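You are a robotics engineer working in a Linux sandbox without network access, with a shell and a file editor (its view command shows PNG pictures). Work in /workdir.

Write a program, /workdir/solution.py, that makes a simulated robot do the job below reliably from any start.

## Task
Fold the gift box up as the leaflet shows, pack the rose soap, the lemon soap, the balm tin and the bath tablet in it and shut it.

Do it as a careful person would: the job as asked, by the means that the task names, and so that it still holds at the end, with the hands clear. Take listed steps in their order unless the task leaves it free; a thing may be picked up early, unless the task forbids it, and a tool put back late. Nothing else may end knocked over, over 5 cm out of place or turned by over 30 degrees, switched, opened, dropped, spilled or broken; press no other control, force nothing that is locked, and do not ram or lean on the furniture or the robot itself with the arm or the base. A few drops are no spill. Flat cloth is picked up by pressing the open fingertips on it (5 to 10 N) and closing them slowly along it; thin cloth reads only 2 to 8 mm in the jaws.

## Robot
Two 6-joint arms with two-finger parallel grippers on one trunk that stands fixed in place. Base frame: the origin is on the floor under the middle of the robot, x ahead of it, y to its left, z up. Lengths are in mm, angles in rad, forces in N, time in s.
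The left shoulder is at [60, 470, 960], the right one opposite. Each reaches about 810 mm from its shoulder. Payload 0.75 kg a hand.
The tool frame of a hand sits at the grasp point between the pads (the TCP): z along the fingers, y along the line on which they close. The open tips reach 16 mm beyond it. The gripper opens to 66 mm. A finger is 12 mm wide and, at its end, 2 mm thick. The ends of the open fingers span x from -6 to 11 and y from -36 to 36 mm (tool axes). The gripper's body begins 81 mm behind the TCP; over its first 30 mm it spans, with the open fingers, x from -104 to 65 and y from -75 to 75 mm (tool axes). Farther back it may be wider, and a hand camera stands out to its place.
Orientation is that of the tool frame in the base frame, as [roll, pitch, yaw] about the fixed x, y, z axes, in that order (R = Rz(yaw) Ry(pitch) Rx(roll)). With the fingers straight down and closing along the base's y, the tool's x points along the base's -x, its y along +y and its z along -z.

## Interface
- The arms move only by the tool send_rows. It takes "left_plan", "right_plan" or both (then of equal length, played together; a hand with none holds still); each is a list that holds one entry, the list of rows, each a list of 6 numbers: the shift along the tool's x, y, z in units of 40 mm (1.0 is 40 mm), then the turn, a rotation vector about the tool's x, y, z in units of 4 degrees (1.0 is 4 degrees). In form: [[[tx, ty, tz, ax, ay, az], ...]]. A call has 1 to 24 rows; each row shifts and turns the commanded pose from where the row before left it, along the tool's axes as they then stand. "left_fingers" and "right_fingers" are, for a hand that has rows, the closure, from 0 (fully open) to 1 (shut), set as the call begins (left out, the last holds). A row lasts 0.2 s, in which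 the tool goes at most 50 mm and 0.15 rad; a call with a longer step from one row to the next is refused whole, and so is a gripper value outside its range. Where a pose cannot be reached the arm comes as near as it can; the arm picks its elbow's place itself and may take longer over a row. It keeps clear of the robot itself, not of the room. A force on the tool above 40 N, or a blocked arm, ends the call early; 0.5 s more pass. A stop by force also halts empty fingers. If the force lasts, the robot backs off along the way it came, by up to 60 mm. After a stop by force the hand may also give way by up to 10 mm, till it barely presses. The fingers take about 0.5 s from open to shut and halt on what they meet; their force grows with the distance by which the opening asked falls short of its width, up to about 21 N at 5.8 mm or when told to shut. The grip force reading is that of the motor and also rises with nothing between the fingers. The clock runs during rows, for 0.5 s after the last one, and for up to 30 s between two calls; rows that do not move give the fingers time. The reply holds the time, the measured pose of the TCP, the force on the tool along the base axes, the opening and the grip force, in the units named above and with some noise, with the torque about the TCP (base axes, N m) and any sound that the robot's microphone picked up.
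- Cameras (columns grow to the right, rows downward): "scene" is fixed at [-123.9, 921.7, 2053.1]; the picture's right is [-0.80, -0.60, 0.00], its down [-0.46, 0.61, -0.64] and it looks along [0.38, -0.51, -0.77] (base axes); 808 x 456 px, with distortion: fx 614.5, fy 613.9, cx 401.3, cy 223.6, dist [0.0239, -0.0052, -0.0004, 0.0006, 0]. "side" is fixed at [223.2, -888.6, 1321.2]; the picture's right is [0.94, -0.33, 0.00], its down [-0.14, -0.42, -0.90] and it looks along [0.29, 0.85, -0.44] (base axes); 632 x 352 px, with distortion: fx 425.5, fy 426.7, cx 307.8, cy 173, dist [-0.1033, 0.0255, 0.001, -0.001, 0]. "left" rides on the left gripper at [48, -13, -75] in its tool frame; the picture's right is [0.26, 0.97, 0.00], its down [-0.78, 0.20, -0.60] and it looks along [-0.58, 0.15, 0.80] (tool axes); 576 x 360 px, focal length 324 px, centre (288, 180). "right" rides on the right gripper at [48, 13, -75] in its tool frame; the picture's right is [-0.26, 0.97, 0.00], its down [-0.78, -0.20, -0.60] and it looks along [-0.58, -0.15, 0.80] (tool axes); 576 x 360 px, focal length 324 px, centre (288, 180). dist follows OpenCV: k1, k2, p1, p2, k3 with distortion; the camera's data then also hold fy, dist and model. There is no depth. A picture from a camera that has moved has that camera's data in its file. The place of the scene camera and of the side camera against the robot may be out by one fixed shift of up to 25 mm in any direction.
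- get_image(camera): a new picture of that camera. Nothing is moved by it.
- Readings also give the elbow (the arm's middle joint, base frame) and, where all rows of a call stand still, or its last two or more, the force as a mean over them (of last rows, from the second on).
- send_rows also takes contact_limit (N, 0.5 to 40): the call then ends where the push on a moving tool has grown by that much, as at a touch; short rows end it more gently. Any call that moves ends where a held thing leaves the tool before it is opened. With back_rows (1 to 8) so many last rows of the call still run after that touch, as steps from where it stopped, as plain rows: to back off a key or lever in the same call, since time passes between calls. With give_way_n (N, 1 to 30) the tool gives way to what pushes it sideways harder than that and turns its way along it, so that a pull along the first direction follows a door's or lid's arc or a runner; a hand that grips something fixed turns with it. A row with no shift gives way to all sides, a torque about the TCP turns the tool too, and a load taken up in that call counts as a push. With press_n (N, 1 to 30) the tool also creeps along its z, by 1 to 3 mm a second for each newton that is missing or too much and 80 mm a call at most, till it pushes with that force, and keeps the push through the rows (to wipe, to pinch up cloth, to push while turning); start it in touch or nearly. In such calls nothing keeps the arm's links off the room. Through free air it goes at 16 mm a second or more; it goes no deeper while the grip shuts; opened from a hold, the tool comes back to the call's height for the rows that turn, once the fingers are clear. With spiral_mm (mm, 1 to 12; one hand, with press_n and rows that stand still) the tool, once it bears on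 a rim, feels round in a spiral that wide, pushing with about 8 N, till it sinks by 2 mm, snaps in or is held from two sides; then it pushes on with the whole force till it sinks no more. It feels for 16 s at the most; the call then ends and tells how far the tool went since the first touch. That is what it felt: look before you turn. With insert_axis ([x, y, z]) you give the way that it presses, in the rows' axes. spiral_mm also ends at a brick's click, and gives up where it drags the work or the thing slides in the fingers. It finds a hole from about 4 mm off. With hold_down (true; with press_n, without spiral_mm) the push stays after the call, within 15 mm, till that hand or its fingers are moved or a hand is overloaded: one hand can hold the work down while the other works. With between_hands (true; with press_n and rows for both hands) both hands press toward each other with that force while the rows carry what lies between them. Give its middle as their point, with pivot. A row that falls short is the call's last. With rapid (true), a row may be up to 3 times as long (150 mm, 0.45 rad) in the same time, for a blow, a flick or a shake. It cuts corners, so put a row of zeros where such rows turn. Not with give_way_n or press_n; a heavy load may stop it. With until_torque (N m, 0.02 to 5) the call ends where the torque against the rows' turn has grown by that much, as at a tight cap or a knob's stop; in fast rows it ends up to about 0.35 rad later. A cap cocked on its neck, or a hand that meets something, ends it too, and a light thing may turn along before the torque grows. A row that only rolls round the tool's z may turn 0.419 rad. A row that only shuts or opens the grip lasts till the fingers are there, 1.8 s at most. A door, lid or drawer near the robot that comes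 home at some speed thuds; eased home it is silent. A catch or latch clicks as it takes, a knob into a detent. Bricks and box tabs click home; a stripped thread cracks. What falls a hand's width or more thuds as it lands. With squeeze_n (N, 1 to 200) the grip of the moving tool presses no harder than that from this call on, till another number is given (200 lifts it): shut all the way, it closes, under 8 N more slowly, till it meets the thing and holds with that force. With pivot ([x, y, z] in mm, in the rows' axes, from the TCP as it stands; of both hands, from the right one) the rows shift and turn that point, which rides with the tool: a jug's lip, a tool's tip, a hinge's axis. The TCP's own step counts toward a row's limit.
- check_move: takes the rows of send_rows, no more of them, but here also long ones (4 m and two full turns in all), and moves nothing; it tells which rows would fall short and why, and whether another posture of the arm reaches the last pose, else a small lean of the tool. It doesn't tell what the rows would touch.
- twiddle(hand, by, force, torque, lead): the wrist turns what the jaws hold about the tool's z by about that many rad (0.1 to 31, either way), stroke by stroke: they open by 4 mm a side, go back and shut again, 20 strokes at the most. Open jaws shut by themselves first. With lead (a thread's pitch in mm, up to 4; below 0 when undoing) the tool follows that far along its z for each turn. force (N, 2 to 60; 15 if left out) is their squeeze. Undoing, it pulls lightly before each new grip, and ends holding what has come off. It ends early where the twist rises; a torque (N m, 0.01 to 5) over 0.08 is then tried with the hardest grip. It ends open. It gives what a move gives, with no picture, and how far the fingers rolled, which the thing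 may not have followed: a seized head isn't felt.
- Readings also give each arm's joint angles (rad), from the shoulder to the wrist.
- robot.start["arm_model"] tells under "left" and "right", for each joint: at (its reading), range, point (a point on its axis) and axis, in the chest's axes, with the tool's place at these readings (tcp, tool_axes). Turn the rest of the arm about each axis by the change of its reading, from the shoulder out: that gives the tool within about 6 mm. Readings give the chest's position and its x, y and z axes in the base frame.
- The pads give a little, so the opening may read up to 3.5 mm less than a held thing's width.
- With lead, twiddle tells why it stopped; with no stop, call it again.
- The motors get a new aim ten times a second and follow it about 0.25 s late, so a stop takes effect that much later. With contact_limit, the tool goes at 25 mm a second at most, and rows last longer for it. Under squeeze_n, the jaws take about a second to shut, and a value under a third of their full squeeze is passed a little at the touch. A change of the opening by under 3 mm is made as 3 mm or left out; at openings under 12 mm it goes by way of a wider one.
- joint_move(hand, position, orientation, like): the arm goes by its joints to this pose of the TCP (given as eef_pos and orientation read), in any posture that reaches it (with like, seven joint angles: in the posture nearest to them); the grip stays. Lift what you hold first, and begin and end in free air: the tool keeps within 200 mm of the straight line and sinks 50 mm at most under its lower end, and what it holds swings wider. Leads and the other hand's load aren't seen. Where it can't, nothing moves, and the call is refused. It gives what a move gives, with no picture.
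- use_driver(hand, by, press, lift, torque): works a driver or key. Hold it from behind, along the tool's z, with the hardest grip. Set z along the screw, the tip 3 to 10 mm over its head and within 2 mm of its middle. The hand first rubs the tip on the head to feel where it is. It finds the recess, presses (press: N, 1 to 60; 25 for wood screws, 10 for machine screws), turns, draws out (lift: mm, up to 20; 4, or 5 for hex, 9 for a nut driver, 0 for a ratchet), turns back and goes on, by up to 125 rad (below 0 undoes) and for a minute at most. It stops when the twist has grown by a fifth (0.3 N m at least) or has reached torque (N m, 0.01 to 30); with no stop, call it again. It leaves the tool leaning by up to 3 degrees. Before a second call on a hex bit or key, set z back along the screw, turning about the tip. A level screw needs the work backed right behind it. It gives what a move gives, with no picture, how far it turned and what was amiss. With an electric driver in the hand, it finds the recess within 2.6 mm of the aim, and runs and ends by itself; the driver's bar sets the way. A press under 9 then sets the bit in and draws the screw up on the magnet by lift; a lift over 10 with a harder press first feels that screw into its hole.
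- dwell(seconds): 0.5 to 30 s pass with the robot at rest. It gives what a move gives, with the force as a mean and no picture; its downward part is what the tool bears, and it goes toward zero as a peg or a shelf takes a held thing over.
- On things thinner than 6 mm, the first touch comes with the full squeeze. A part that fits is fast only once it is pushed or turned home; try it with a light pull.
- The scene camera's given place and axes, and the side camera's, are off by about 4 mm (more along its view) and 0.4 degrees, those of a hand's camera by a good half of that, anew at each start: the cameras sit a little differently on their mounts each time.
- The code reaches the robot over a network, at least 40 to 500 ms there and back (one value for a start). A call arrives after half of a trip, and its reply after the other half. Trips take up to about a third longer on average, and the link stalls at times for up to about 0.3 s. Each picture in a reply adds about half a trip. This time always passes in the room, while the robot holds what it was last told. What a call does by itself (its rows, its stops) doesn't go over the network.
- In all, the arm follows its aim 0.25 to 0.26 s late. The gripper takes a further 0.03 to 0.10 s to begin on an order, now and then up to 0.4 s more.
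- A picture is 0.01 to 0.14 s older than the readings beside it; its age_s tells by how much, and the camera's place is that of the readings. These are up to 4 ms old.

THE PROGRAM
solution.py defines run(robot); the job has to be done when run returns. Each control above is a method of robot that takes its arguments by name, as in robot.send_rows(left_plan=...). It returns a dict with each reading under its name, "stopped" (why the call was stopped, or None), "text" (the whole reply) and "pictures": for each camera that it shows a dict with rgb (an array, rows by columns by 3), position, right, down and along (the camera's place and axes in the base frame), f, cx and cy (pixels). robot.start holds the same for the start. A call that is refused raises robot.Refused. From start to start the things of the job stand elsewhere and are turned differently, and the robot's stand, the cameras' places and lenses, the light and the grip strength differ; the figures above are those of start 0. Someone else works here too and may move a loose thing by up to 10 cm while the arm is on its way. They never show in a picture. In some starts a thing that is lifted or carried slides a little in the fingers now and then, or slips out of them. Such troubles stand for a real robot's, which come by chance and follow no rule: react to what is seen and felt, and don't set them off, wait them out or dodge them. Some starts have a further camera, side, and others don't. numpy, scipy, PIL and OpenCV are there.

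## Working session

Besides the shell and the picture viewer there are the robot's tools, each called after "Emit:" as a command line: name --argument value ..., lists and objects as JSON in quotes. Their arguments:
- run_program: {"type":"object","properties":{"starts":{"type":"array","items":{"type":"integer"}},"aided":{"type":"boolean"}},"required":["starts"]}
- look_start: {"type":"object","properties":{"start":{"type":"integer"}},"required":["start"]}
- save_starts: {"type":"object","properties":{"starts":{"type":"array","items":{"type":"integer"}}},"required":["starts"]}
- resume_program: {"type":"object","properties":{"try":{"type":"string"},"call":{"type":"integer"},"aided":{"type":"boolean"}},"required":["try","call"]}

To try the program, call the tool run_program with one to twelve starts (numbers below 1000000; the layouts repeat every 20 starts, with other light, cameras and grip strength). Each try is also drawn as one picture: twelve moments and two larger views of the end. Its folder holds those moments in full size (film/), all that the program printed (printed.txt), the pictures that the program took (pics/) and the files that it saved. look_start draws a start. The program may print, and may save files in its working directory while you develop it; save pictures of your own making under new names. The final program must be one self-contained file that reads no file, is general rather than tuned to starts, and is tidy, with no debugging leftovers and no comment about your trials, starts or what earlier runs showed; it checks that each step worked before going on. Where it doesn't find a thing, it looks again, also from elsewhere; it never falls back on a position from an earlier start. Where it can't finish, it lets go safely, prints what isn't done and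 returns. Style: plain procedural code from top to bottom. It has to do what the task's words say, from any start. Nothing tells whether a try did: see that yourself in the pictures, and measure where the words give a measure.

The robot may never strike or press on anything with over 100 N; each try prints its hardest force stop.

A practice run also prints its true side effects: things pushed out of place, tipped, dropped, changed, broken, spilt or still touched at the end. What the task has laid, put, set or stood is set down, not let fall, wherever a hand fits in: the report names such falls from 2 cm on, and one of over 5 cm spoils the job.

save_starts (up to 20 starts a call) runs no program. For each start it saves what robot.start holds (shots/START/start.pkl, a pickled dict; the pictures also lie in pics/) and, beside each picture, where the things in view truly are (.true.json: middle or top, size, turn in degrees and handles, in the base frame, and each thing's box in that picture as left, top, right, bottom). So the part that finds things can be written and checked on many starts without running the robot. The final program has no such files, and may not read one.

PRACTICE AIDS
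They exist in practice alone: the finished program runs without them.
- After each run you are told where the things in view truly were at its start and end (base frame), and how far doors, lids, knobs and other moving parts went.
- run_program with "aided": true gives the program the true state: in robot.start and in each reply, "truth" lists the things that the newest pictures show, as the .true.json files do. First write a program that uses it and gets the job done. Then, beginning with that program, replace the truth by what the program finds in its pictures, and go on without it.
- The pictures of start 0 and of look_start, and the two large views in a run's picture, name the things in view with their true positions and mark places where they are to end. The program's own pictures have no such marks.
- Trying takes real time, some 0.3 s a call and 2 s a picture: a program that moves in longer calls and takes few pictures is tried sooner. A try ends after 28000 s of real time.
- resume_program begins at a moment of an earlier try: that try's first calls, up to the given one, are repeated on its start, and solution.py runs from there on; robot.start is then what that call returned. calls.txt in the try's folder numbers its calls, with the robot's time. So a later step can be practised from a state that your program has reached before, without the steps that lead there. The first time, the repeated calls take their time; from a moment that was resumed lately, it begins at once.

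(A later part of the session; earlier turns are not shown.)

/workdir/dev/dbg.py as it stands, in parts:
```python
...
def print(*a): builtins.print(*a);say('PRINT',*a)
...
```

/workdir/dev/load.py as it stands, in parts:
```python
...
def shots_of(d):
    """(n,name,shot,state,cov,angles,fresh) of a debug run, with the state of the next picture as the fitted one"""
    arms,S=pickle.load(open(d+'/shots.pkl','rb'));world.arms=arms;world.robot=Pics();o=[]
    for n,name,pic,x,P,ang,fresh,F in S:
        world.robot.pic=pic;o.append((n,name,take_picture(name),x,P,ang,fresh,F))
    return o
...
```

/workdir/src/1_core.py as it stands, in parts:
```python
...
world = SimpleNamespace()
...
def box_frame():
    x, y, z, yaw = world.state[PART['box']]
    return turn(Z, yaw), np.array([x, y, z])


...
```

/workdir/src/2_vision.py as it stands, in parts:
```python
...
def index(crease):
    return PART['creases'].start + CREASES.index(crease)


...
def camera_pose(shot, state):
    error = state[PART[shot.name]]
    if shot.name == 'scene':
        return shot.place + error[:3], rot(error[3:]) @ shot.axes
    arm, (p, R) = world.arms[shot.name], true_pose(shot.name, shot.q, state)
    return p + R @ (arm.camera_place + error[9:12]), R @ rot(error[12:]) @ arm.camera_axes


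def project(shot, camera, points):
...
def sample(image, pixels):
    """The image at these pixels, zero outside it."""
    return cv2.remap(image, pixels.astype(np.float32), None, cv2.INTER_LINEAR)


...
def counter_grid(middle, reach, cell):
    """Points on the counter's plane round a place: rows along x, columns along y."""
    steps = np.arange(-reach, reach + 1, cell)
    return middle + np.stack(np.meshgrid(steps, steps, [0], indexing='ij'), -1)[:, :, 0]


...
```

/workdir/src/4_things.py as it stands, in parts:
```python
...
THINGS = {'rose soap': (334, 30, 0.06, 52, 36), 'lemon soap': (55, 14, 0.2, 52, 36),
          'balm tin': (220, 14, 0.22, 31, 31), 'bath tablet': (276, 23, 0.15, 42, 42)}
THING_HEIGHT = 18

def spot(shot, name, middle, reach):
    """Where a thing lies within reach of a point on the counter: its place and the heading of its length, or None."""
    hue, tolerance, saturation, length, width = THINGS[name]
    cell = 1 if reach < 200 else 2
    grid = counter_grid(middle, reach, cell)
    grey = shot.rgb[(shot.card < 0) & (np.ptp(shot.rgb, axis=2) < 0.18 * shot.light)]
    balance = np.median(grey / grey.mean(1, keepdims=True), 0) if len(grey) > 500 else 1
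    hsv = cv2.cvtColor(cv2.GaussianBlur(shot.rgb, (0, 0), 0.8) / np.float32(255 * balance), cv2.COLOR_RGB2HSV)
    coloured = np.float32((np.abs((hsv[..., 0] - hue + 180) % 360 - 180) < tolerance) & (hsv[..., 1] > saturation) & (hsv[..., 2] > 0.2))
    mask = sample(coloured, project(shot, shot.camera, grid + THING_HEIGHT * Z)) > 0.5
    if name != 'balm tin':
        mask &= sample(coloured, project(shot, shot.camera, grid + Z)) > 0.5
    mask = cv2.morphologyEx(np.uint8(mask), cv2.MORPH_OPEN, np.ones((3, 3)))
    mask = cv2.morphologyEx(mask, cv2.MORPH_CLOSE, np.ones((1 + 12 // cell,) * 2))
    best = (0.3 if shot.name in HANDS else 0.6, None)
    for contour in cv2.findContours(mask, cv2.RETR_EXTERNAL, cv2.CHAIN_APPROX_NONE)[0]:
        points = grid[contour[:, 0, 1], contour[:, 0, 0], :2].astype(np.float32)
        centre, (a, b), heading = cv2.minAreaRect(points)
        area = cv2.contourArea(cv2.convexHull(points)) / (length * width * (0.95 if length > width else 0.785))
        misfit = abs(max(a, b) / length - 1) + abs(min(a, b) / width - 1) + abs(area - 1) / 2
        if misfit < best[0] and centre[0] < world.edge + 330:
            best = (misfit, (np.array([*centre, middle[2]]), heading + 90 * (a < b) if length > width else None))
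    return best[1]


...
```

```bash
cd /workdir; python3 -c "
import cv2,numpy as np
ims=[cv2.resize(cv2.imread(f'runs/085_start5/pics/{n}_left.png'),(576,360)) for n in (400,407,409,413)]
cv2.imwrite('v/a.png',np.vstack([np.hstack(ims[:2]),np.hstack(ims[2:])]))"; cat src/2_vision.py
```

```text
# ---------------------------------------------------------------- the card

HALF_CARD = 1.5


def mirrored(points):
    return points + [(-x, y) for x, y in reversed(points)]


def blank_panels():
    """Each panel of the flat blank: its parent, a point and the axis of its crease, and its outline."""
    panels = {
        'base': (None, None, None, mirrored([(76.5, -81.5), (76.5, 81.5)])),
        'front': ('base', (0, 81.5), (1, 0), mirrored([(76.5, 81.5), (76.5, 124.6)])),
        'top': ('front', (0, 124.6), (1, 0), mirrored([(73.5, 124.6), (73.5, 131.2)])),
        'inner': ('top', (0, 131.2), (1, 0),
                  mirrored([(73.5, 131.2), (70.5, 171.5), (60, 171.5), (58, 174.3), (27, 174.3), (25, 171.5)])),
        'back': ('base', (0, -81.5), (-1, 0), mirrored([(76.5, -124.7), (76.5, -81.5)])),
        'lid': ('back', (0, -124.7), (-1, 0), mirrored([(72, -278), (72, -124.7)])),
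        'flap': ('lid', (0, -278), (-1, 0), mirrored([(55, -312), (66, -278)])),
    }
    for name, s in (('far', 1), ('near', -1)):
        for part, parent, point, axis, outline in (
                ('', 'base', (s * 76.5, 0), (0, -s), [(76.5, -78.3), (119.5, -78.3), (119.5, 78.3), (76.5, 78.3)]),
                (' front ear', name, (0, 78.3), (1, 0), [(79.5, 78.3), (118, 78.3), (118, 115), (106.5, 133.5), (79.5, 133.5)]),
                (' back ear', name, (0, -78.3), (-1, 0), [(79.5, -129), (106.5, -129), (118, -110), (118, -78.3), (79.5, -78.3)]),
                (' wing', 'lid', (s * 72, 0), (0, -s),
                 [(72, -271), (106.5, -258), (106.5, -170), (99, -154), (90.5, -141), (82, -134), (72, -131)])):
            panels[name + part] = (parent, point, axis, [(s * x, y) for x, y in outline][::s])
    return panels


PANELS = blank_panels()
CREASES = list(PANELS)[1:]
OUTLINES = [np.array(panel[3], float) for panel in PANELS.values()]
SLOTS = [np.array([(s * 24, 72.5), (s * 24, 77.5), (s * 61, 77.5), (s * 61, 72.5)][::s]) for s in (1, -1)]


def panel_map():
    labels = np.full((2200, 1200), -1, np.int16)
    for label, outline in [*enumerate(OUTLINES), *((-1, slot) for slot in SLOTS)]:
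        cv2.fillPoly(labels, [np.round((outline + (150, 340)) * 64).astype(np.int32)], label, shift=4)
    return labels


PANEL_MAP = panel_map()


def panel_at(x, y):
    return PANEL_MAP[np.clip(np.round((y + 340) * 4), 0, 2199).astype(int), np.clip(np.round((x + 150) * 4), 0, 1199).astype(int)]


def outline_samples():
    """Points along every panel's rim: panel, place, outward normal, and whether the rim is cut or creased there."""
    rows = []
    for label, outline in [*enumerate(OUTLINES), *((0, slot) for slot in SLOTS)]:
        for a, b in zip(outline, np.roll(outline, -1, 0)):
            length = np.linalg.norm(b - a)
            normal = np.array([b[1] - a[1], a[0] - b[0]]) / length
            for along in np.arange(2.5, length - 1.5, 3):
                p = a + (b - a) * along / length
                rows.append([label, *p, 0, *normal, 0, panel_at(*(p + normal)) < 0])
    rows = np.array(rows)
    return rows[:, 0].astype(int), rows[:, 1:4], rows[:, 4:7], rows[:, 7] > 0


RIM_PANEL, RIM_POINT, RIM_NORMAL, RIM_CUT = outline_samples()


def panel_frames(state):
    """The rotations and shifts that take each panel from the flat blank to its place."""
    x, y, z, yaw = state[PART['box']]
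    frames = {'base': (turn(Z, yaw), np.array([x, y, z + HALF_CARD]))}
    for name, angle in zip(CREASES, state[PART['creases']]):
        parent, point, axis, _ = PANELS[name]
        (R, t), bend, point = frames[parent], turn(np.array([*axis, 0]), angle), np.array([*point, 0])
        frames[name] = (R @ bend, t + R @ (point - bend @ point))
    return np.array([f[0] for f in frames.values()]), np.array([f[1] for f in frames.values()])


def first_hit(Rs, ts, eye, points):
    """Where the rays from eye through the points first meet card, as a share of the way (inf if nowhere)."""
    nearest = np.full(len(points), np.inf)
    for label, (R, t) in enumerate(zip(Rs, ts)):
        start, way = (eye - t) @ R, (points - eye) @ R
        share = (np.sign(start[2]) * HALF_CARD - start[2]) / np.where(np.abs(way[:, 2]) < 1e-9, 1e-9, way[:, 2])
        hit = (share > 0) & (panel_at(start[0] + share * way[:, 0], start[1] + share * way[:, 1]) == label)
        nearest = np.where(hit, np.minimum(nearest, share), nearest)
    return nearest


# ---------------------------------------------------------------- the filter

# An arm's part: six joint offsets, the shoulder's shift, the camera's shift and turn on its mount.
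# 'sway' is what the joints are off by in one picture only.
PART = dict(left=slice(0, 15), right=slice(15, 30), scene=slice(30, 36), sway=slice(36, 42), box=slice(42, 46), creases=slice(46, 60))
ARM_SPREAD = [0.012, 0.008, 0.006, 0.04, 0.03, 0.04] + [4] * 3 + [3] * 3 + [0.003] * 3
SPREAD = np.array(ARM_SPREAD * 2 + [15] * 3 + [0.008] * 3 + [0.001] * 6 + [50, 50, 15, 10] + [0.5] * 14)
COUNTER_HEIGHT = 840
# Fingertip outlines in the left hand's pictures (px from the front corner), and that corner in the tool's frame.
FINGER_OUTLINE = {-1: np.array([(-31, 3), (0, 0), (-2, 32), (-13, 52)]), 1: np.array([(32, 17.5), (0, 0), (-13.5, 25.5), (-9, 48.5)])}
FINGER_CORNER = np.array([5.4, 35.9, 24.2])


def index(crease):
    return PART['creases'].start + CREASES.index(crease)


def angle(crease):
    return world.state[index(crease)]


def stands(crease, least):
    """Whether the last picture showed this panel folded that far."""
    return angle(crease) > least and world.panel_hits[crease] > 5


def expect(angles, spread=8):
    """Notes that creases should now stand at about these angles."""
    for crease, degrees in angles.items():
        i = index(crease)
        world.state[i], world.cov[i], world.cov[:, i] = degrees, 0, 0
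        world.cov[i, i] = spread ** 2


def unsettle(shift=3, yaw=2, creases=2):
    """Notes that the box has been touched."""
    noise = np.zeros(len(SPREAD))
    noise[PART['box']] = shift, shift, 0.2, yaw
    noise[PART['creases']] = np.where(world.state[PART['creases']] > 8, creases, creases / 2)
    world.cov += np.diag(noise ** 2)


def take_picture(name):
    picture = world.robot.get_image(camera=name)['pictures'][name]
    rgb = cv2.GaussianBlur(np.asarray(picture['rgb'], np.float32), (0, 0), 0.7)
    red, green, blue = cv2.split(rgb)
    shot = SimpleNamespace(name=name, rgb=rgb, light=green, place=np.array(picture['position'], float), axes=picture_axes(picture),
                           teal=(green + blue) / 2 - red - 1.5 * np.maximum(np.abs(green - blue) - 0.15 * green, 0),
                           focal=np.array([picture['f'], picture.get('fy', picture['f'])]), dist=picture.get('dist', [0] * 5),
                           centre=np.array([picture['cx'], picture['cy']]) - 0.5, size=np.array(green.shape[::-1]))
    shot.tan = (red - blue) / (green + 20)
    shot.card = np.where((shot.teal > 0.2 * (green + 8)) & (green > 25), 1, np.where(rgb.min(2) > 90, -1, 0)).astype(np.float32)
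    if name in HANDS:
        arm = world.arms[name]
        R = shot.axes @ arm.camera_axes.T
        shot.q = inverse(arm, shot.place - R @ arm.camera_place, R)[0]
    return shot


def camera_pose(shot, state):
    error = state[PART[shot.name]]
    if shot.name == 'scene':
        return shot.place + error[:3], rot(error[3:]) @ shot.axes
    arm, (p, R) = world.arms[shot.name], true_pose(shot.name, shot.q, state)
    return p + R @ (arm.camera_place + error[9:12]), R @ rot(error[12:]) @ arm.camera_axes


def project(shot, camera, points):
    local = (points - camera[0]) @ camera[1]
    x, y = np.moveaxis(local[..., :2] / np.maximum(local[..., 2:], 5), -1, 0)
    k1, k2, p1, p2, k3 = shot.dist
    r = np.minimum(x * x + y * y, 1.5)
    scale = 1 + k1 * r + k2 * r ** 2 + k3 * r ** 3
    return np.stack([x * scale + 2 * p1 * x * y + p2 * (r + 2 * x * x),
                     y * scale + 2 * p2 * x * y + p1 * (r + 2 * y * y)], -1) * shot.focal + shot.centre


def sample(image, pixels):
    """The image at these pixels, zero outside it."""
    return cv2.remap(image, pixels.astype(np.float32), None, cv2.INTER_LINEAR)


def visible_rim(shot, state):
    """The rim points that should show: panel, place on the blank, pixel, outward normal there, and kind.

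    The kind is 0 for a plain outline, 1 where the cut shows beside the face, and 2 where only the cut shows.
    """
    (Rs, ts), camera = panel_frames(state), camera_pose(shot, state)
    R, t, eye = Rs[RIM_PANEL], ts[RIM_PANEL], camera[0]
    out = np.einsum('nij,nj->ni', R, RIM_NORMAL)
    view = eye - np.einsum('nij,nj->ni', R, RIM_POINT) - t
    distance = np.linalg.norm(view, axis=1)
    facing = np.sum(view * R[:, :, 2], 1) / distance
    edge_on = np.abs(facing) < 0.14
    flat = RIM_POINT + np.outer(np.sign(facing) * ~edge_on, HALF_CARD * Z)
    points = np.einsum('nij,nj->ni', R, flat) + t
    pixels = project(shot, camera, points)
    along = project(shot, camera, points + np.cross(R[:, :, 2], out)) - pixels
    normal = along[:, ::-1] * (1, -1) / (np.linalg.norm(along, axis=1)[:, None] + 1e-9)
    gain = np.sum((project(shot, camera, points + out) - pixels) * normal, 1)
    beside = np.clip(2 / (np.abs(gain) + 1e-6), 0.8, 8)[:, None] * out
    cut = RIM_CUT & (np.sum(view * out, 1) * 2 * HALF_CARD * shot.focal[0] / distance ** 2 > 1.5)
    behind, clear = first_hit(Rs, ts, eye, points + beside), 1 - 1.5 / distance
    shown = (pixels > 5).all(1) & (pixels < shot.size - 6).all(1) & ((points - eye) @ camera[1][:, 2] > 30) & (behind > clear)
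    shown &= np.where(edge_on, cut, (first_hit(Rs, ts, eye, points - beside) > clear) & (np.isinf(behind) | cut))
    return RIM_PANEL[shown], flat[shown], pixels[shown], (normal * np.sign(gain)[:, None])[shown], (cut * (1 + edge_on))[shown]


def match_rim(shot, pixels, normal, kind, reach):
    """How far along each normal the teal ends or the cut's tan band lies, and whether it does."""
    offsets = np.arange(-reach - 5, reach + 5.01, 0.5)
    path = pixels[:, None] + offsets[:, None] * normal[:, None]
    teal, light, tan, offsets = sample(shot.teal, path), sample(shot.light, path), sample(shot.tan, path), offsets[10:-10]

    def off(profile, half_pixels):
        return profile[:, 10 + half_pixels:10 + half_pixels + len(offsets)]

    inside, level = (off(teal, -6) + off(teal, -3)) / 2, (off(light, -6) + off(light, -3)) / 2 + 8
    good = (inside > 0.2 * level) & (off(teal, 3) < 0.55 * inside) & (level > 28)
    good &= np.where(kind[:, None] > 0, off(light, 3) > 0.2 * level, off(light, 6) > 0.5 * level)
    band = np.minimum(off(tan, -1), off(tan, 1)) - np.maximum(np.maximum(off(tan, -10), off(tan, 10)), 0)
    score = np.where(kind[:, None] == 2, band * (off(light, 0) > 35), good * (off(teal, -2) - off(teal, 2)) / level).clip(0)
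    best = np.argmax(score * (1 - 0.5 * (offsets / (reach + 1)) ** 2), 1)
    near = np.clip(best[:, None] + np.arange(-2, 3), 0, len(offsets) - 1)
    weight = np.take_along_axis(score, near, 1) ** 2 + 1e-9
    return np.sum(weight * offsets[near], 1) / weight.sum(1), score.max(1) > 0.07


def jacobian(function, state, parts):
    value = function(state)
    J = np.zeros((len(value), len(state)))
    for i in np.concatenate([np.arange(len(state))[PART[part]] for part in parts]):
        nudged = state.copy()
        nudged[i] += 1e-3 * SPREAD[i]
        J[:, i] = (function(nudged) - value) / (1e-3 * SPREAD[i])
    return value, J


def silhouette(shot, state):
    (Rs, ts), camera = panel_frames(state), camera_pose(shot, state)
    mask = np.zeros(shot.light.shape, np.uint8)
    for outline, R, t in zip(OUTLINES, Rs, ts):
        cv2.fillPoly(mask, [np.round(project(shot, camera, outline @ R[:, :2].T + t)).astype(np.int32)], 1)
    return mask


def fit(shot, prior, cov, reach, state=None):
    """Pulls the model onto the card's edges in a picture, from reach pixels away."""
    state, prior_weight = (prior if state is None else state).copy(), np.linalg.inv(cov)
    result = SimpleNamespace(hits=0, share=0, missing=1, score=-np.inf)
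    for reach in [*np.geomspace(reach, 3, 2 + int(2.2 * np.log(reach / 3))).round(), 3]:
        panel, flat, pixels, normal, kind = visible_rim(shot, state)
        if len(panel) < 10:
            return result
        offset, found = match_rim(shot, pixels, normal, kind, reach)
        goal = pixels + offset[:, None] * normal

        def misses(state):
            Rs, ts = panel_frames(state)
            points = np.einsum('nij,nj->ni', Rs[panel], flat) + ts[panel]
            return np.sum((project(shot, camera_pose(shot, state), points) - goal) * normal, 1)

        miss, J = jacobian(misses, state, (shot.name, 'sway', 'box', 'creases'))
        scale, change = max(0.8, reach / 5), np.zeros(len(state))
        for _ in range(5):
            weight = found / (scale ** 2 + (miss + J @ change) ** 2) / 6
            information = J.T @ (weight[:, None] * J) + prior_weight
            change = -np.linalg.solve(information, J.T @ (weight * miss) + prior_weight @ (state - prior))
        state += change
    hit = found & (np.abs(miss + J @ change) < 1.5)
    drawn = silhouette(shot, state)
    missing = np.sum(cv2.erode(drawn, np.ones((7, 7))) * (shot.card < 0))
    extra = np.sum((1 - cv2.dilate(drawn, np.ones((7, 7)))) * (shot.card > 0))
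    unhidden = np.sum(sample(shot.rgb.max(2), pixels[None] - 3 * normal)[0] > 30).clip(1)
    belied = np.sum(~hit & (np.abs(sample(shot.card, pixels[None] - 3 * normal) + sample(shot.card, pixels[None] + 4 * normal))[0] > 1.5))
    return SimpleNamespace(state=state, cov=np.linalg.inv(information), hits=hit.sum(), share=hit.sum() / unhidden,
                           missing=missing / max(drawn.sum(), 1), score=hit.sum() - belied / 2 - (missing + extra) / 60,
                           panel_hits=dict(zip(PANELS, np.bincount(panel[hit], minlength=len(PANELS)))))


def counter_grid(middle, reach, cell):
    """Points on the counter's plane round a place: rows along x, columns along y."""
    steps = np.arange(-reach, reach + 1, cell)
    return middle + np.stack(np.meshgrid(steps, steps, [0], indexing='ij'), -1)[:, :, 0]


def search(shot, state, reach, yaws):
    """The box's place at which its shadow on the counter best covers the teal in a picture."""
    camera, cell = camera_pose(shot, state), 4
    middle = state[PART['box']][:3]
    seen = sample(shot.card, project(shot, camera, counter_grid(middle, reach + 400, cell)))
    best = (-np.inf, state)
    for yaw in yaws:
        turned = state.copy()
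        turned[PART['box']] += 0, 0, 0, yaw
        mask = np.zeros((201, 201), np.float32)
        for outline, R, t in zip(OUTLINES, *panel_frames(turned)):
            rays = outline @ R[:, :2].T + t - camera[0]
            shadow = camera[0] + rays * ((middle[2] - camera[0][2]) / np.minimum(rays[:, 2:], -20))
            cv2.fillPoly(mask, [np.round((shadow - middle)[:, 1::-1] / cell + 100).astype(np.int32)], 1)
        _, score, _, (column, row) = cv2.minMaxLoc(cv2.matchTemplate(seen, mask, cv2.TM_CCORR))
        turned[PART['box']] += row * cell - reach, column * cell - reach, 0, 0
        best = max(best, (score, turned), key=lambda entry: entry[0])
    return best[1]


def forget_sway():
    """Makes room for one picture's own error."""
    sway = PART['sway']
    world.state[sway], world.cov[sway], world.cov[:, sway] = 0, 0, 0
    world.cov[sway, sway] = np.diag(SPREAD[sway] ** 2)


def trusted(result):
    return result.hits > 30 and result.share > 0.45


def look(name, guesses=({},), reach=16):
    """Takes a picture and learns from it, trying each guess at the creases. Returns None if the card is not made out."""
    shot = take_picture(name)
    priors = []
    for guess in guesses:
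        priors.append(world.state.copy())
        priors[-1][[index(crease) for crease in guess]] = list(guess.values())
    result = max((fit(shot, prior, world.cov, reach) for prior in priors), key=lambda result: result.score)
    if not trusted(result) or result.missing > 0.1:
        cov = world.cov.copy()
        cov[PART['box'], PART['box']] += np.diag([50, 50, 0, 15]) ** 2
        again = max((fit(shot, prior, cov, 25, search(shot, prior, 140, range(-40, 41, 4))) for prior in priors),
                    key=lambda result: result.score)
        result = again if again.score > result.score + 15 else result
    if not trusted(result):
        return None
    world.state, world.cov, world.panel_hits = result.state, result.cov, result.panel_hits
    shot.camera = camera_pose(shot, world.state)
    forget_sway()
    return shot


def calibrate_mount(hand, shots):
    """Learns how the camera sits on the hand from where the open fingertips show."""
    arm = world.arms[hand]
    light = np.minimum(np.max([shot.light for shot in shots], 0), 130)
    shifts = np.mgrid[-26:26:0.5, -26:26:0.5].reshape(2, -1).T

    def corners(state):
        error = state[PART[hand]]
        camera = arm.camera_place + error[9:12], rot(error[12:]) @ arm.camera_axes
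        return project(shots[0], camera, FINGER_CORNER * [(1, -1, 1), (1, 1, 1)]).ravel()

    expected, J = jacobian(corners, world.state, [hand])
    offsets = []
    for finger, corner in zip((-1, 1), expected.reshape(2, 2)):
        outline, score = corner + FINGER_OUTLINE[finger * SIDE[hand]] * (SIDE[hand], 1), 0
        for a, b in zip(outline, outline[1:]):
            normal = finger * np.array([a[1] - b[1], b[0] - a[0]]) / np.linalg.norm(b - a)
            path = shifts[:, None] + a + np.linspace(0.1, 0.9, 10)[:, None] * (b - a)
            score = score + np.sum(sample(light, path + 1.2 * normal) - sample(light, path - 1.2 * normal), 1)
        offsets.extend(shifts[np.argmax(score)])
    spread = J @ world.cov @ J.T + 0.8 ** 2 * np.eye(4)
    if offsets @ np.linalg.solve(spread, offsets) < 30:
        gain = world.cov @ J.T @ np.linalg.inv(spread)
        world.state, world.cov = world.state + gain @ offsets, world.cov - gain @ J @ world.cov
```

View /workdir/v/a.png

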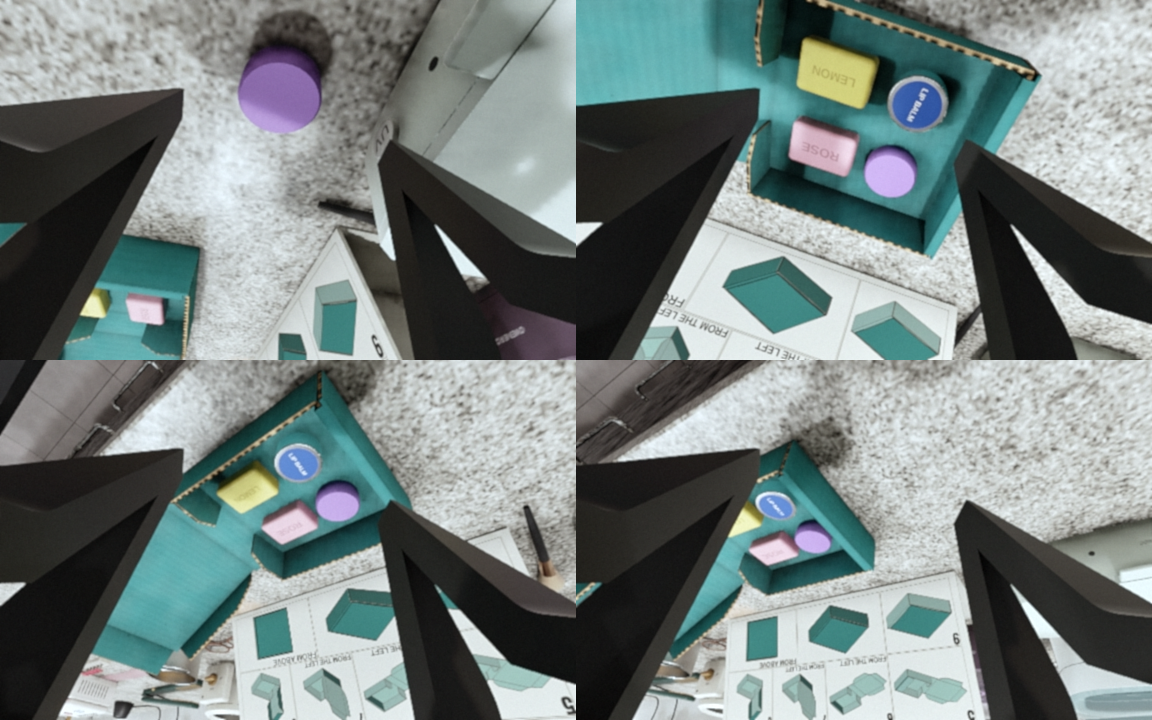

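```bash
cd /workdir; cat dev/load.py dev/off.py | head -60; cat src/5_fold.py
```

```text
import sys;sys.path.insert(0,'/workdir/dev');from off import *
def shots_of(d):
    """(n,name,shot,state,cov,angles,fresh) of a debug run, with the state of the next picture as the fitted one"""
    arms,S=pickle.load(open(d+'/shots.pkl','rb'));world.arms=arms;world.robot=Pics();o=[]
    for n,name,pic,x,P,ang,fresh,F in S:
        world.robot.pic=pic;o.append((n,name,take_picture(name),x,P,ang,fresh,F))
    return o
def old_cal(s):
    st=start(s%20);L=pickle.load(open(f'/workdir/runs/075_start{s}/log.pkl','rb'));st=dict(L[0][1],pictures={h:dict(json.load(open(glob.glob(f'/workdir/runs/075_start{s}/pics/*{h}.json')[0]))) for h in HANDS})
    for h in HANDS:
        x=[x for x in L if x[0]=='pic' and x[1]==h][0];st['pictures'][h]=x[2];st.update({k:v for k,v in x[3].items() if k.startswith(h)})
    setup(st);b=L[0][2];world.state[42:46]=*b['centre'][:2],838,b['yaw']%360-180;world.cov[42:46,42:46]=np.eye(4)*.2;shots=[]
    for h in HANDS:
        for k,x in enumerate([x for x in L if x[0]=='pic' and x[1]==h]):
            world.robot.pic=x[2];sh=look(h,reach=60 if k==0 else 25 if k<3 else 8)
            if sh: shots.append(sh)
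    for sh in shots: sh.camera=camera_pose(sh,world.state)
    return shots,world.state.copy()
"""offline harness: loads src into one namespace"""
import glob,pickle,json,numpy as np,time
np.set_printoptions(precision=1,suppress=True,linewidth=220)
exec(compile(''.join(open(f).read() for f in sorted(glob.glob('/workdir/src/*.py'))),'src','exec'))
class Pics:
    def get_image(s,camera): return {'pictures':{camera:s.pic}}
def setup(st):
    world.robot=Pics();world.reply=st;world.clicks=0;world.arms={h:new_arm(st,h) for h in HANDS};world.state=np.zeros(60);world.cov=np.diag(SPREAD**2);world.state[PART['box']]=400,0,COUNTER_HEIGHT,0
def start(s): return pickle.load(open(f'/workdir/shots/{s}/start.pkl','rb'))
def truth(s): return {x['name']:x for f in glob.glob(f'/workdir/shots/{s}/pics/*.true.json') for x in json.load(open(f))['things']}
def draw(shot,state,sc=1):
    im=np.ascontiguousarray(cv2.resize(shot.rgb[...,::-1].clip(0,255).astype(np.uint8),None,fx=sc,fy=sc))
    pa,fl,px,nr,cut=visible_rim(shot,state)
    if len(px):
        o,f=match_rim(shot,px,nr,cut,3)
        for u,g in zip(px,f&(np.abs(o)<1.5)): cv2.circle(im,tuple(int(v) for v in np.round((u+.5)*sc-.5)),1,(0,255,255) if g else (0,0,255),-1)
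    return im
# ---------------------------------------------------------------- holding and shifting the box

def placed(panel, angles=None):
    """The rotation and shift that take a panel from the flat blank to its place in the box's frame, with some creases set anew."""
    state = world.state.copy()
    state[PART['box']] = 0
    for crease, degrees in (angles or {}).items():
        state[index(crease)] = degrees
    Rs, ts = panel_frames(state)
    return Rs[list(PANELS).index(panel)], ts[list(PANELS).index(panel)]


def low_corner(R):
    """From the middle of a fingertip's end to its lowest corner."""
    return R[:, 0] * np.interp(R[2, 0], (-0.05, 0.05), (11, -6))


def settle(hand):
    """Takes the place where the hand has got to as the place where it should be."""
    world.arms[hand].q = inverse(world.arms[hand], *read_pose(world.reply, hand))[0]


def hold_down(hand, place, R, force=22, width=50):
    """Presses the fingertips on the card, unless they already press."""
    if presses(hand):
        return
    make_way_for(hand)
    place = place - low_corner(R)
    travel(hand, at(place + 20 * Z, R), 100, width=width)
    move(hand, [at(place + 2 * Z, R), at(place - Z, R), at(place, R, -force * Z)], step=6)
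    unsettle(4, 2)


def hold_base(hand):
    if hand == 'left':
        hold_down(hand, np.array([0, 23, 3]), aim(-90, 42))
    else:
        hold_down(hand, np.array([0, -36, 3]), aim(90, 40), width=0)


def let_go(hand):
    if presses(hand):
        settle(hand)
        move(hand, [here(hand), here(hand, 8 * Z), here(hand, 70 * Z)], step=12)
        unsettle(5, 2)


def braced(hand, force, weight=22):
    """The stop at which the hand that holds the box down also meets a sideways force."""
    return [here(hand, force=-0.6 * force * (1, 1, 0) - weight * Z)]


def box_is_at(goal, slack):
    x, y, z, yaw = world.state[PART['box']]
    return np.hypot(x - goal[0], y - goal[1]) < slack and abs(yaw) < slack / 3


def drag_blank(goal):
    """Slides the flat blank square onto a place under both hands' pressed fingertips."""
    for _ in range(3):
        if box_is_at(goal, 15):
            return
        hold_down('left', np.array([0, 150, 3]), aim(heading_to('left', 150 * Y), 40), 9)
        hold_down('right', np.array([0, -200, 3]), aim(heading_to('right', -200 * Y), 15), 9)
        start, end, paths = world.state[PART['box']].copy(), np.r_[on_counter(*goal), 0], {}
        for hand in HANDS:
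            p, R, _ = here(hand)
            places = [turn(Z, pose[3] - start[3]) @ (p - start[:3]) + pose[:3] for pose in np.linspace(start, end, 16)]
            way = (places[-1] - p) / max(np.linalg.norm(places[-1] - p), 5)
            paths[hand] = [(place, R, 10 * way - 9 * Z) for place in places] + [(places[-1], R, -9 * Z)]
        move('right', paths['right'], brace=paths['left'])
        world.state[PART['box']] = end
        for hand in HANDS:
            let_go(hand)
        unsettle(10, 4)
        observe('right', (-20, 0, 0), aim(heading_to('right', NONE), 10), 280)
    if not box_is_at(goal, 30):
        raise Failed('the flat box would not slide')


def carry(goal, slack=12):
    """Takes a standing wall between the fingers and slides the box square onto a place."""
    for _ in range(4):
        if box_is_at(goal, slack):
            return
        for hand in HANDS:
            let_go(hand)
        if front_fold() > 160:
            hand, place, R = 'left', np.array([0, 78.3, 22]), aim(-90, 8, -90)
        else:
            axes, shift = placed('near')
            hand, place, R = 'right', axes @ (-98, -25, 0) + shift, ear_pose(-1)
        make_way_for(hand)
        travel(hand, at(place - 45 * R[:, 2], R), 100, width=44)
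        move(hand, [at(place, R)], step=15)
        grip(hand, 0)
        world.state[PART['box']] = *on_counter(*goal), 0
        move(hand, [at(place, R)], step=12, rest=1)
        grip(hand, 44, 2)
        move(hand, [at(place - 60 * R[:, 2], R)])
        unsettle(8, 5)
        observe(hand, place * (0.5, 0.5, 0), R)
    if not box_is_at(goal, 2 * slack):
        raise Failed('the box would not be moved')


def observe(hand, target, R, distance=220, guesses=({},)):
    """Looks at the box with a hand's camera; if it is not made out, with the scene camera and then from farther off."""
    target = np.array(target, float)
    if view(hand, target, R, distance, guesses=guesses):
        return
    look('scene', guesses)
    if not view(hand, target * 0.5, R, distance + 80, guesses=guesses):
        raise Failed('the box was lost from sight')


def each(crease, angles):
    return [{crease: degrees} for degrees in angles]


# ---------------------------------------------------------------- sides and ears

def lift_edge(hand, panel, rim, R, push, torque, angles, width=50):
    """Presses a finger's pad against a flat panel's edge and leads that edge up round the crease."""
    _, point, axis, _ = PANELS[panel]
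    out = np.cross(Z, (*axis, 0))
    finger, length, rim = np.sign(R[:, 1] @ out), (np.array(rim) - point) @ out[:2], np.array([*rim, -low_corner(R)[2]])
    travel(hand, at(rim + 8 * out + 25 * Z, R), 80, finger, width)
    move(hand, [at(rim + 8 * out + 3 * Z, R), at(rim + 8 * out - Z, R, -8 * Z), at(rim + 8 * out, R, -3 * Z),
                at(rim - 2 * out, R, -3 * out - 3 * Z)], finger, step=4)
    move(hand, [at(rim, R, -push * out - 3 * Z)], finger, step=4, rest=1, brace=braced(OTHER[hand], -push * out))
    start = rim + out * np.clip((felt_tip(hand, finger) - rim) @ out, -5, 5)

    def arc(degrees, effort=1, clear=0):
        cos, sin = unit(degrees)
        along, normal = cos * out + sin * Z, cos * Z - sin * out
        bend = torque * np.interp(degrees, (0, 17, 30, 45), (0, 1, 0.7, 0.5)) / length * 1000
        force = effort * (bend * normal - np.interp(degrees, (25, 45), (push, min(push, 9))) * along) - 3 * max(0, 1 - degrees / 10) * Z
        return start - length * out + (length + clear) * along, R, force

    reached = 0
    for degrees in angles:
        move(hand, [at(*arc(a)) for a in np.linspace(reached, degrees, 7)[1:]], finger, step=6, brace=braced(OTHER[hand], arc(degrees)[2]))
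        reached = degrees
        if (felt_tip(hand, finger) - arc(degrees)[0]) @ out < -14:
            settle(hand)
            move(hand, [here(hand), here(hand, 30 * Z + 10 * out)], step=10, brace=braced(OTHER[hand], NONE))
            break
    else:
        move(hand, [at(*arc(reached, 0.3)), at(*arc(reached - 12, 0, 6)), at(*arc(reached - 28, 0, 14))], finger, step=6,
             brace=braced(OTHER[hand], NONE))
    unsettle()
    expect({panel: 0.55 * (reached - 10)}, 10)


def side_pose(s):
    """The right hand's pose for the near (-1) or the far (1) side: leaning back, its pads along the crease."""
    R = turn(X, 20) @ aim(90 + 90 * s, 6, 90 * s)
    return R @ turn(Z, 10 * s * np.sign(R[2, 0] * R[0, 1]))


def bend_side(name, s, end):
    """Pushes a side that has begun to rise right over, so that it springs back to about upright."""
    R, start, length, radius = side_pose(s), angle(name), 43, 30
    finger, drop = np.sign(R[0, 1] * s), min(length - radius, length * unit(start)[1] - 1)

    def arc(degrees, effort=1):
        cos, sin = unit(degrees)
        along, normal = np.array([s * cos, 0, sin]), np.array([-s * sin, 0, cos])
        p = length * along - np.interp(degrees, (45, 80), (drop, length - radius)) * Z if degrees < 90 else radius * along
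        torque = np.interp(degrees, (30, 130, end), (0.06, 0.13, 0.7))
        return at((76.5 * s, -62, 1.5 - low_corner(R)[2]) + p - 1.5 * normal, R, effort * normal * torque * 1000 / radius)

    outward = box_frame()[0] @ (s * X)
    travel('right', (arc(start)[0] + 10 * outward + 20 * Z, arc(start)[1], NONE), 80, finger, 50)
    move('right', [(arc(start)[0] + 10 * outward, arc(start)[1], NONE)] + [arc(a) for a in np.r_[np.arange(start, 140, 10), 140:end:4, end]],
         finger, step=6, rest=1)
    move('right', [arc(150, 0.3), arc(130, 0.5), arc(110, 0.2), arc(90, 0), arc(70, 0), at((101 * s, -62, 75), R)], finger, step=10)
    unsettle()
    expect({name: 85, name + ' front ear': -33, name + ' back ear': -33}, 10)


def fold_side(name, s):
    R = side_pose(s)
    hold_down('left', np.array([-15 * s, 23, 3]), aim(-90, 42))
    for attempt in range(6):
        observe('right', (85 * s, -25, 15), R, guesses=each(name, (0, 22, 50, 85)))
        if stands(name, 81 - attempt):
            let_go('left')
            return
        if angle(name) < 13:
            lift_edge('right', name, (119.5 * s, -20), R, 14 + attempt, 0.2, (12, 24, 36, 50))
        else:
            bend_side(name, s, 163)
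    raise Failed(f'the {name} side would not stand')


def ear_pose(end):
    return turn(X, -22 * end) @ aim(0, 0, 90 * end)


def bend_ear(hand, s, end, narrowest):
    """Swings an ear in round its upright crease and pinches it back toward its side."""
    R = ear_pose(end)
    inner = np.sign(-s * R[0, 1])

    def stop(inward, outward, up=0, lean=0):
        return at((s * (76.5 - inward), end * (78.3 + outward), 10 + up), turn(s * Y, lean) @ R)

    travel(hand, stop(-44, 38, 50, 10), 90, -inner, 54)
    move(hand, [stop(*p, 0, 10) for p in ((-44, 28), (-22, 32), (0, 38), (20, 34), (34, 18), (38, 0))], -inner, step=10)
    move(hand, [stop(34, 18, 0, 10), stop(20, 40, 15, 10), stop(15, 50, 45, 5), stop(-40, 52, 45)], -inner, step=15)
    move(hand, [stop(*p) for p in ((12, 42), (28, 28), (37, 10), (36, -4), (34, -12))], inner, step=8)
    for p, width, rest in (((-3, -16), 42, 0), ((-2, -28), 28, 0), ((-2, -32), narrowest, 1), ((-2, -28), 28, 0), ((-6, -16), 46, 0)):
        move(hand, [stop(*p)], -inner, width, step=5, rest=rest)
    move(hand, [stop(-10, -10), stop(-10, 16), stop(-10, 30, 55)], -inner, step=10)
    unsettle()


def fold_ears(hand, end):
    """Folds in both back ears (end -1) or both front ears (end 1)."""
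    hold_base(OTHER[hand])
    for side, s in (('near', -1), ('far', 1)):
        name = side + (' front ear' if end > 0 else ' back ear')
        for attempt in range(4):
            observe(hand, (50 * s, 80 * end, 25), ear_pose(end), guesses=each(name, (-33, 0, 30, 60, 85)))
            if stands(name, 76 - 3 * attempt):
                break
            bend_ear(hand, s, end, 12)
            expect({name: 85}, 10)
        else:
            raise Failed(f'the {name} would not stay in')


# ---------------------------------------------------------------- the front wall

FRONT, LOCKED, SPRUNG = ('front', 'top', 'inner'), (89, 80, 99), (52, 40, 60)


def front_stop(y, z, tilt, force=(0, 0)):
    """A stop of the left hand over the box's middle line; its finger -1 is the one toward the back."""
    return at((0, y, z), aim(-90, tilt, -90), np.array([0, *force]))


def front_fold():
    return angle('top') + angle('inner')


def on_inner(front, fold, off=1.5):
    """A point (y, z) on the inner wall's outer face."""
    return ((81.5, 1.5) + 43.1 * unit(front) + 6.6 * unit(front + min(0.85 * fold, 90))
            + 31 * unit(front + fold) + off * unit(front + fold - 90))


def raise_front():
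    """Gets a finger under the lifted inner wall and pushes the front wall up against the ears."""
    travel('left', front_stop(182, 40, 30), 80, 1, 24)
    move('left', [front_stop(178, 3, 30)], 1, step=12)
    way = [front_stop(165, 5, 30), front_stop(157, 18, 30, (-2, 3)), front_stop(150, 34, 30, (-2, 3))]
    way += [front_stop(*((81.5, 1.5) + 75 * unit(a)), 30, 2.5 * unit(a + 90)) for a in (40, 55, 70, 85, 100)]
    move('left', way + [front_stop(56, 71, 30, (-4, -3)), front_stop(48, 60, 30, (-3, -5))], 1, step=7)
    move('left', [front_stop(60, 72, 30), front_stop(85, 82, 30), front_stop(130, 82, 30)], 1, step=12)
    unsettle()
    expect({'front': 46, 'top': max(angle('top'), 30)}, 8)


def roll_front():
    """Rolls the inner wall over the ears with one finger while the other backs the wall, and pinches its tabs home."""
    front, fold, clicks = angle('front'), front_fold(), world.clicks

    def stop(front, fold, tilt, push, off=1.5):
        return front_stop(*on_inner(front, fold, off), tilt, push * unit(front + fold + 90) * (fold <= 92, 1))

    p, R, _ = stop(front, fold, 30, 0, 16)
    travel('left', (p + 30 * Z, R, NONE), 110, -1, 50)
    move('left', [(p, R, NONE)] + [stop(front + share * (87 - front), fold + share * max(70 - fold, 0), 30, 3 * share)
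                                   for share in (0, 0.35, 0.7, 1)], -1, step=8)
    if fold < 92:
        move('left', [stop(89, max(fold, 75), 28, 5), stop(90, 92, 20, 6)], -1, 43, step=5)
    for fold, tilt in ((110, 8), (125, 0), (140, 0), (155, 0), (168, 0), (180, 0)):
        y, z = on_inner(90, fold)
        move('left', [front_stop(y, z, tilt, (0, -12))], -1, (84 - y) / unit(tilt)[0], step=4)
    move('left', [front_stop(78, 13, 0)], 0, 0, step=4, rest=2)
    for _ in range(3):
        if world.clicks >= clicks + 2:
            break
        grip('left', 18)
        move('left', [front_stop(78.3, 28, 0)], step=8)
        grip('left', 0, 5, squeeze_n=9)
        move('left', [front_stop(78.3, 28, 0, (0, -20)), front_stop(78.3, 12, 0, (0, -22))], step=4)
        grip('left', 0, squeeze_n=200)
        move('left', [front_stop(78.3, 12, 0)])
    grip('left', 30)
    move('left', [front_stop(78.3, 80, 0)])
    unsettle()
    expect(dict(zip(FRONT, LOCKED if world.clicks > clicks else SPRUNG)), 6)


def fold_front():
    hold_base('right')
    guesses = [dict(zip(FRONT, angles)) for angles in ((0, 0, 0), (0, 15, 3), (0, 35, 5), (46, 35, 5), SPRUNG, LOCKED)]
    for attempt in range(9):
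        observe('left', (-15, 90, 20), turn(Y, -15) @ aim(-90, 20, -90), 290, guesses)
        if world.clicks and angle('front') > 80 and front_fold() > 160:
            let_go('right')
            return
        if angle('front') > 28:
            roll_front()
        elif angle('front') + front_fold() > 22:
            raise_front()
        else:
            lift_edge('left', 'top', (0, 171.5), aim(-90, 10, -90), 7 + attempt, 0.19, (20, 45, 60, 76))
    raise Failed('the front wall would not lock')
```

```bash
cd /workdir; cat > /tmp/t.py <<'E'
import sys;sys.path.insert(0,'/workdir/dev');from load import *
S=shots_of('runs/085_start5');world.edge=257
for n,name,shot,x,P,ang,fresh,F in S[-8:]:
    world.state=S[-1][3];shot.camera=camera_pose(shot,world.state)
    print(n,name,[ (k,spot(shot,k,box_frame()[1],130)) for k in THINGS])
n,name,shot,x,P,ang,fresh,F=[s for s in S if s[0]==S[-7][0]][0]
im=cv2.imread('runs/085_start5/pics/407_left.png')
for p in ((246,150),(262,72),(315,170),(330,110)):
    print(im[p[1],p[0]][::-1],cv2.cvtColor(im[p[1]:p[1]+1,p[0]:p[0]+1].astype(np.float32)/255,cv2.COLOR_BGR2HSV))
E
python3 /tmp/t.py
```

```text
344 left [('rose soap', None), ('lemon soap', None), ('balm tin', None), ('bath tablet', None)]
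351 left [('rose soap', (array([423.2,  10.7, 838.2]), 90.0)), ('lemon soap', (array([360.2,   8.7, 838.2]), 90.0)), ('balm tin', (array([360.7,  69.7, 838.2]), None)), ('bath tablet', None)]
353 left [('rose soap', None), ('lemon soap', None), ('balm tin', None), ('bath tablet', None)]
355 scene [('rose soap', None), ('lemon soap', None), ('balm tin', None), ('bath tablet', None)]
357 left [('rose soap', None), ('lemon soap', None), ('balm tin', None), ('bath tablet', None)]
359 left [('rose soap', (array([420.7,  11.1, 838.2]), 91.46880078315735)), ('lemon soap', None), ('balm tin', None), ('bath tablet', None)]
361 left [('rose soap', (array([420.2,  10.7, 838.2]), 90.0)), ('lemon soap', None), ('balm tin', None), ('bath tablet', None)]
363 scene [('rose soap', None), ('lemon soap', None), ('balm tin', None), ('bath tablet', None)]
[191 155 169] [[[336.7   0.2   0.7]]]
[206 207 124] [[[60.7  0.4  0.8]]]
[206 180 243] [[[264.8   0.3   1. ]]]
[ 56  93 170] [[[220.5   0.7   0.7]]]
```

```bash
cd /workdir; python3 - <<'E'
import re
s=open('src/4_things.py').read()
old=s[s.index('def spot('):s.index("    mask = sample(coloured, project(shot, shot.camera, grid + THING_HEIGHT")]
new='''def colour_of(shot, name):
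    """The pixels that have a thing's colour, once the picture's greys are made grey."""
    hue, tolerance, saturation = THINGS[name][:3]
    grey = shot.rgb[(shot.card < 0) & (np.ptp(shot.rgb, axis=2) < 0.18 * shot.light)]
    balance = np.median(grey / grey.mean(1, keepdims=True), 0) if len(grey) > 500 else 1
    hsv = cv2.cvtColor(cv2.GaussianBlur(shot.rgb, (0, 0), 0.8) / np.float32(255 * balance), cv2.COLOR_RGB2HSV)
    return np.float32((np.abs((hsv[..., 0] - hue + 180) % 360 - 180) < tolerance) & (hsv[..., 1] > saturation) & (hsv[..., 2] > 0.2))


def spot(shot, name, middle, reach):
    """Where a thing lies within reach of a point on the counter: its place and the heading of its length, or None."""
    (length, width), coloured, cell = THINGS[name][3:], colour_of(shot, name), 1 if reach < 200 else 2
    grid = counter_grid(middle, reach, cell)
'''
open('src/4_things.py','w').write(s.replace(old,new))
E
cat > /tmp/t.py <<'E'
import sys;sys.path.insert(0,'/workdir/dev');from load import *
S=shots_of('runs/085_start5');world.edge=257;o=[]
for n,name,shot,x,P,ang,fresh,F in S[-7:-5]:
    world.state=S[-1][3];shot.camera=camera_pose(shot,world.state)
    g=counter_grid(box_frame()[1],100,1)
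    r=[cv2.remap(shot.rgb[...,::-1],project(shot,shot.camera,g+18*Z).astype(np.float32),None,1)]
    for k in THINGS:
        c=colour_of(shot,k);a=sample(c,project(shot,shot.camera,g+18*Z));b=sample(c,project(shot,shot.camera,g+Z))
        r.append(np.dstack([a,b,a*b])*255)
    o.append(np.hstack(r))
cv2.imwrite('v/a.png',np.vstack(o).clip(0,255).astype(np.uint8))
E
python3 /tmp/t.py
```

```text
(no output)
```

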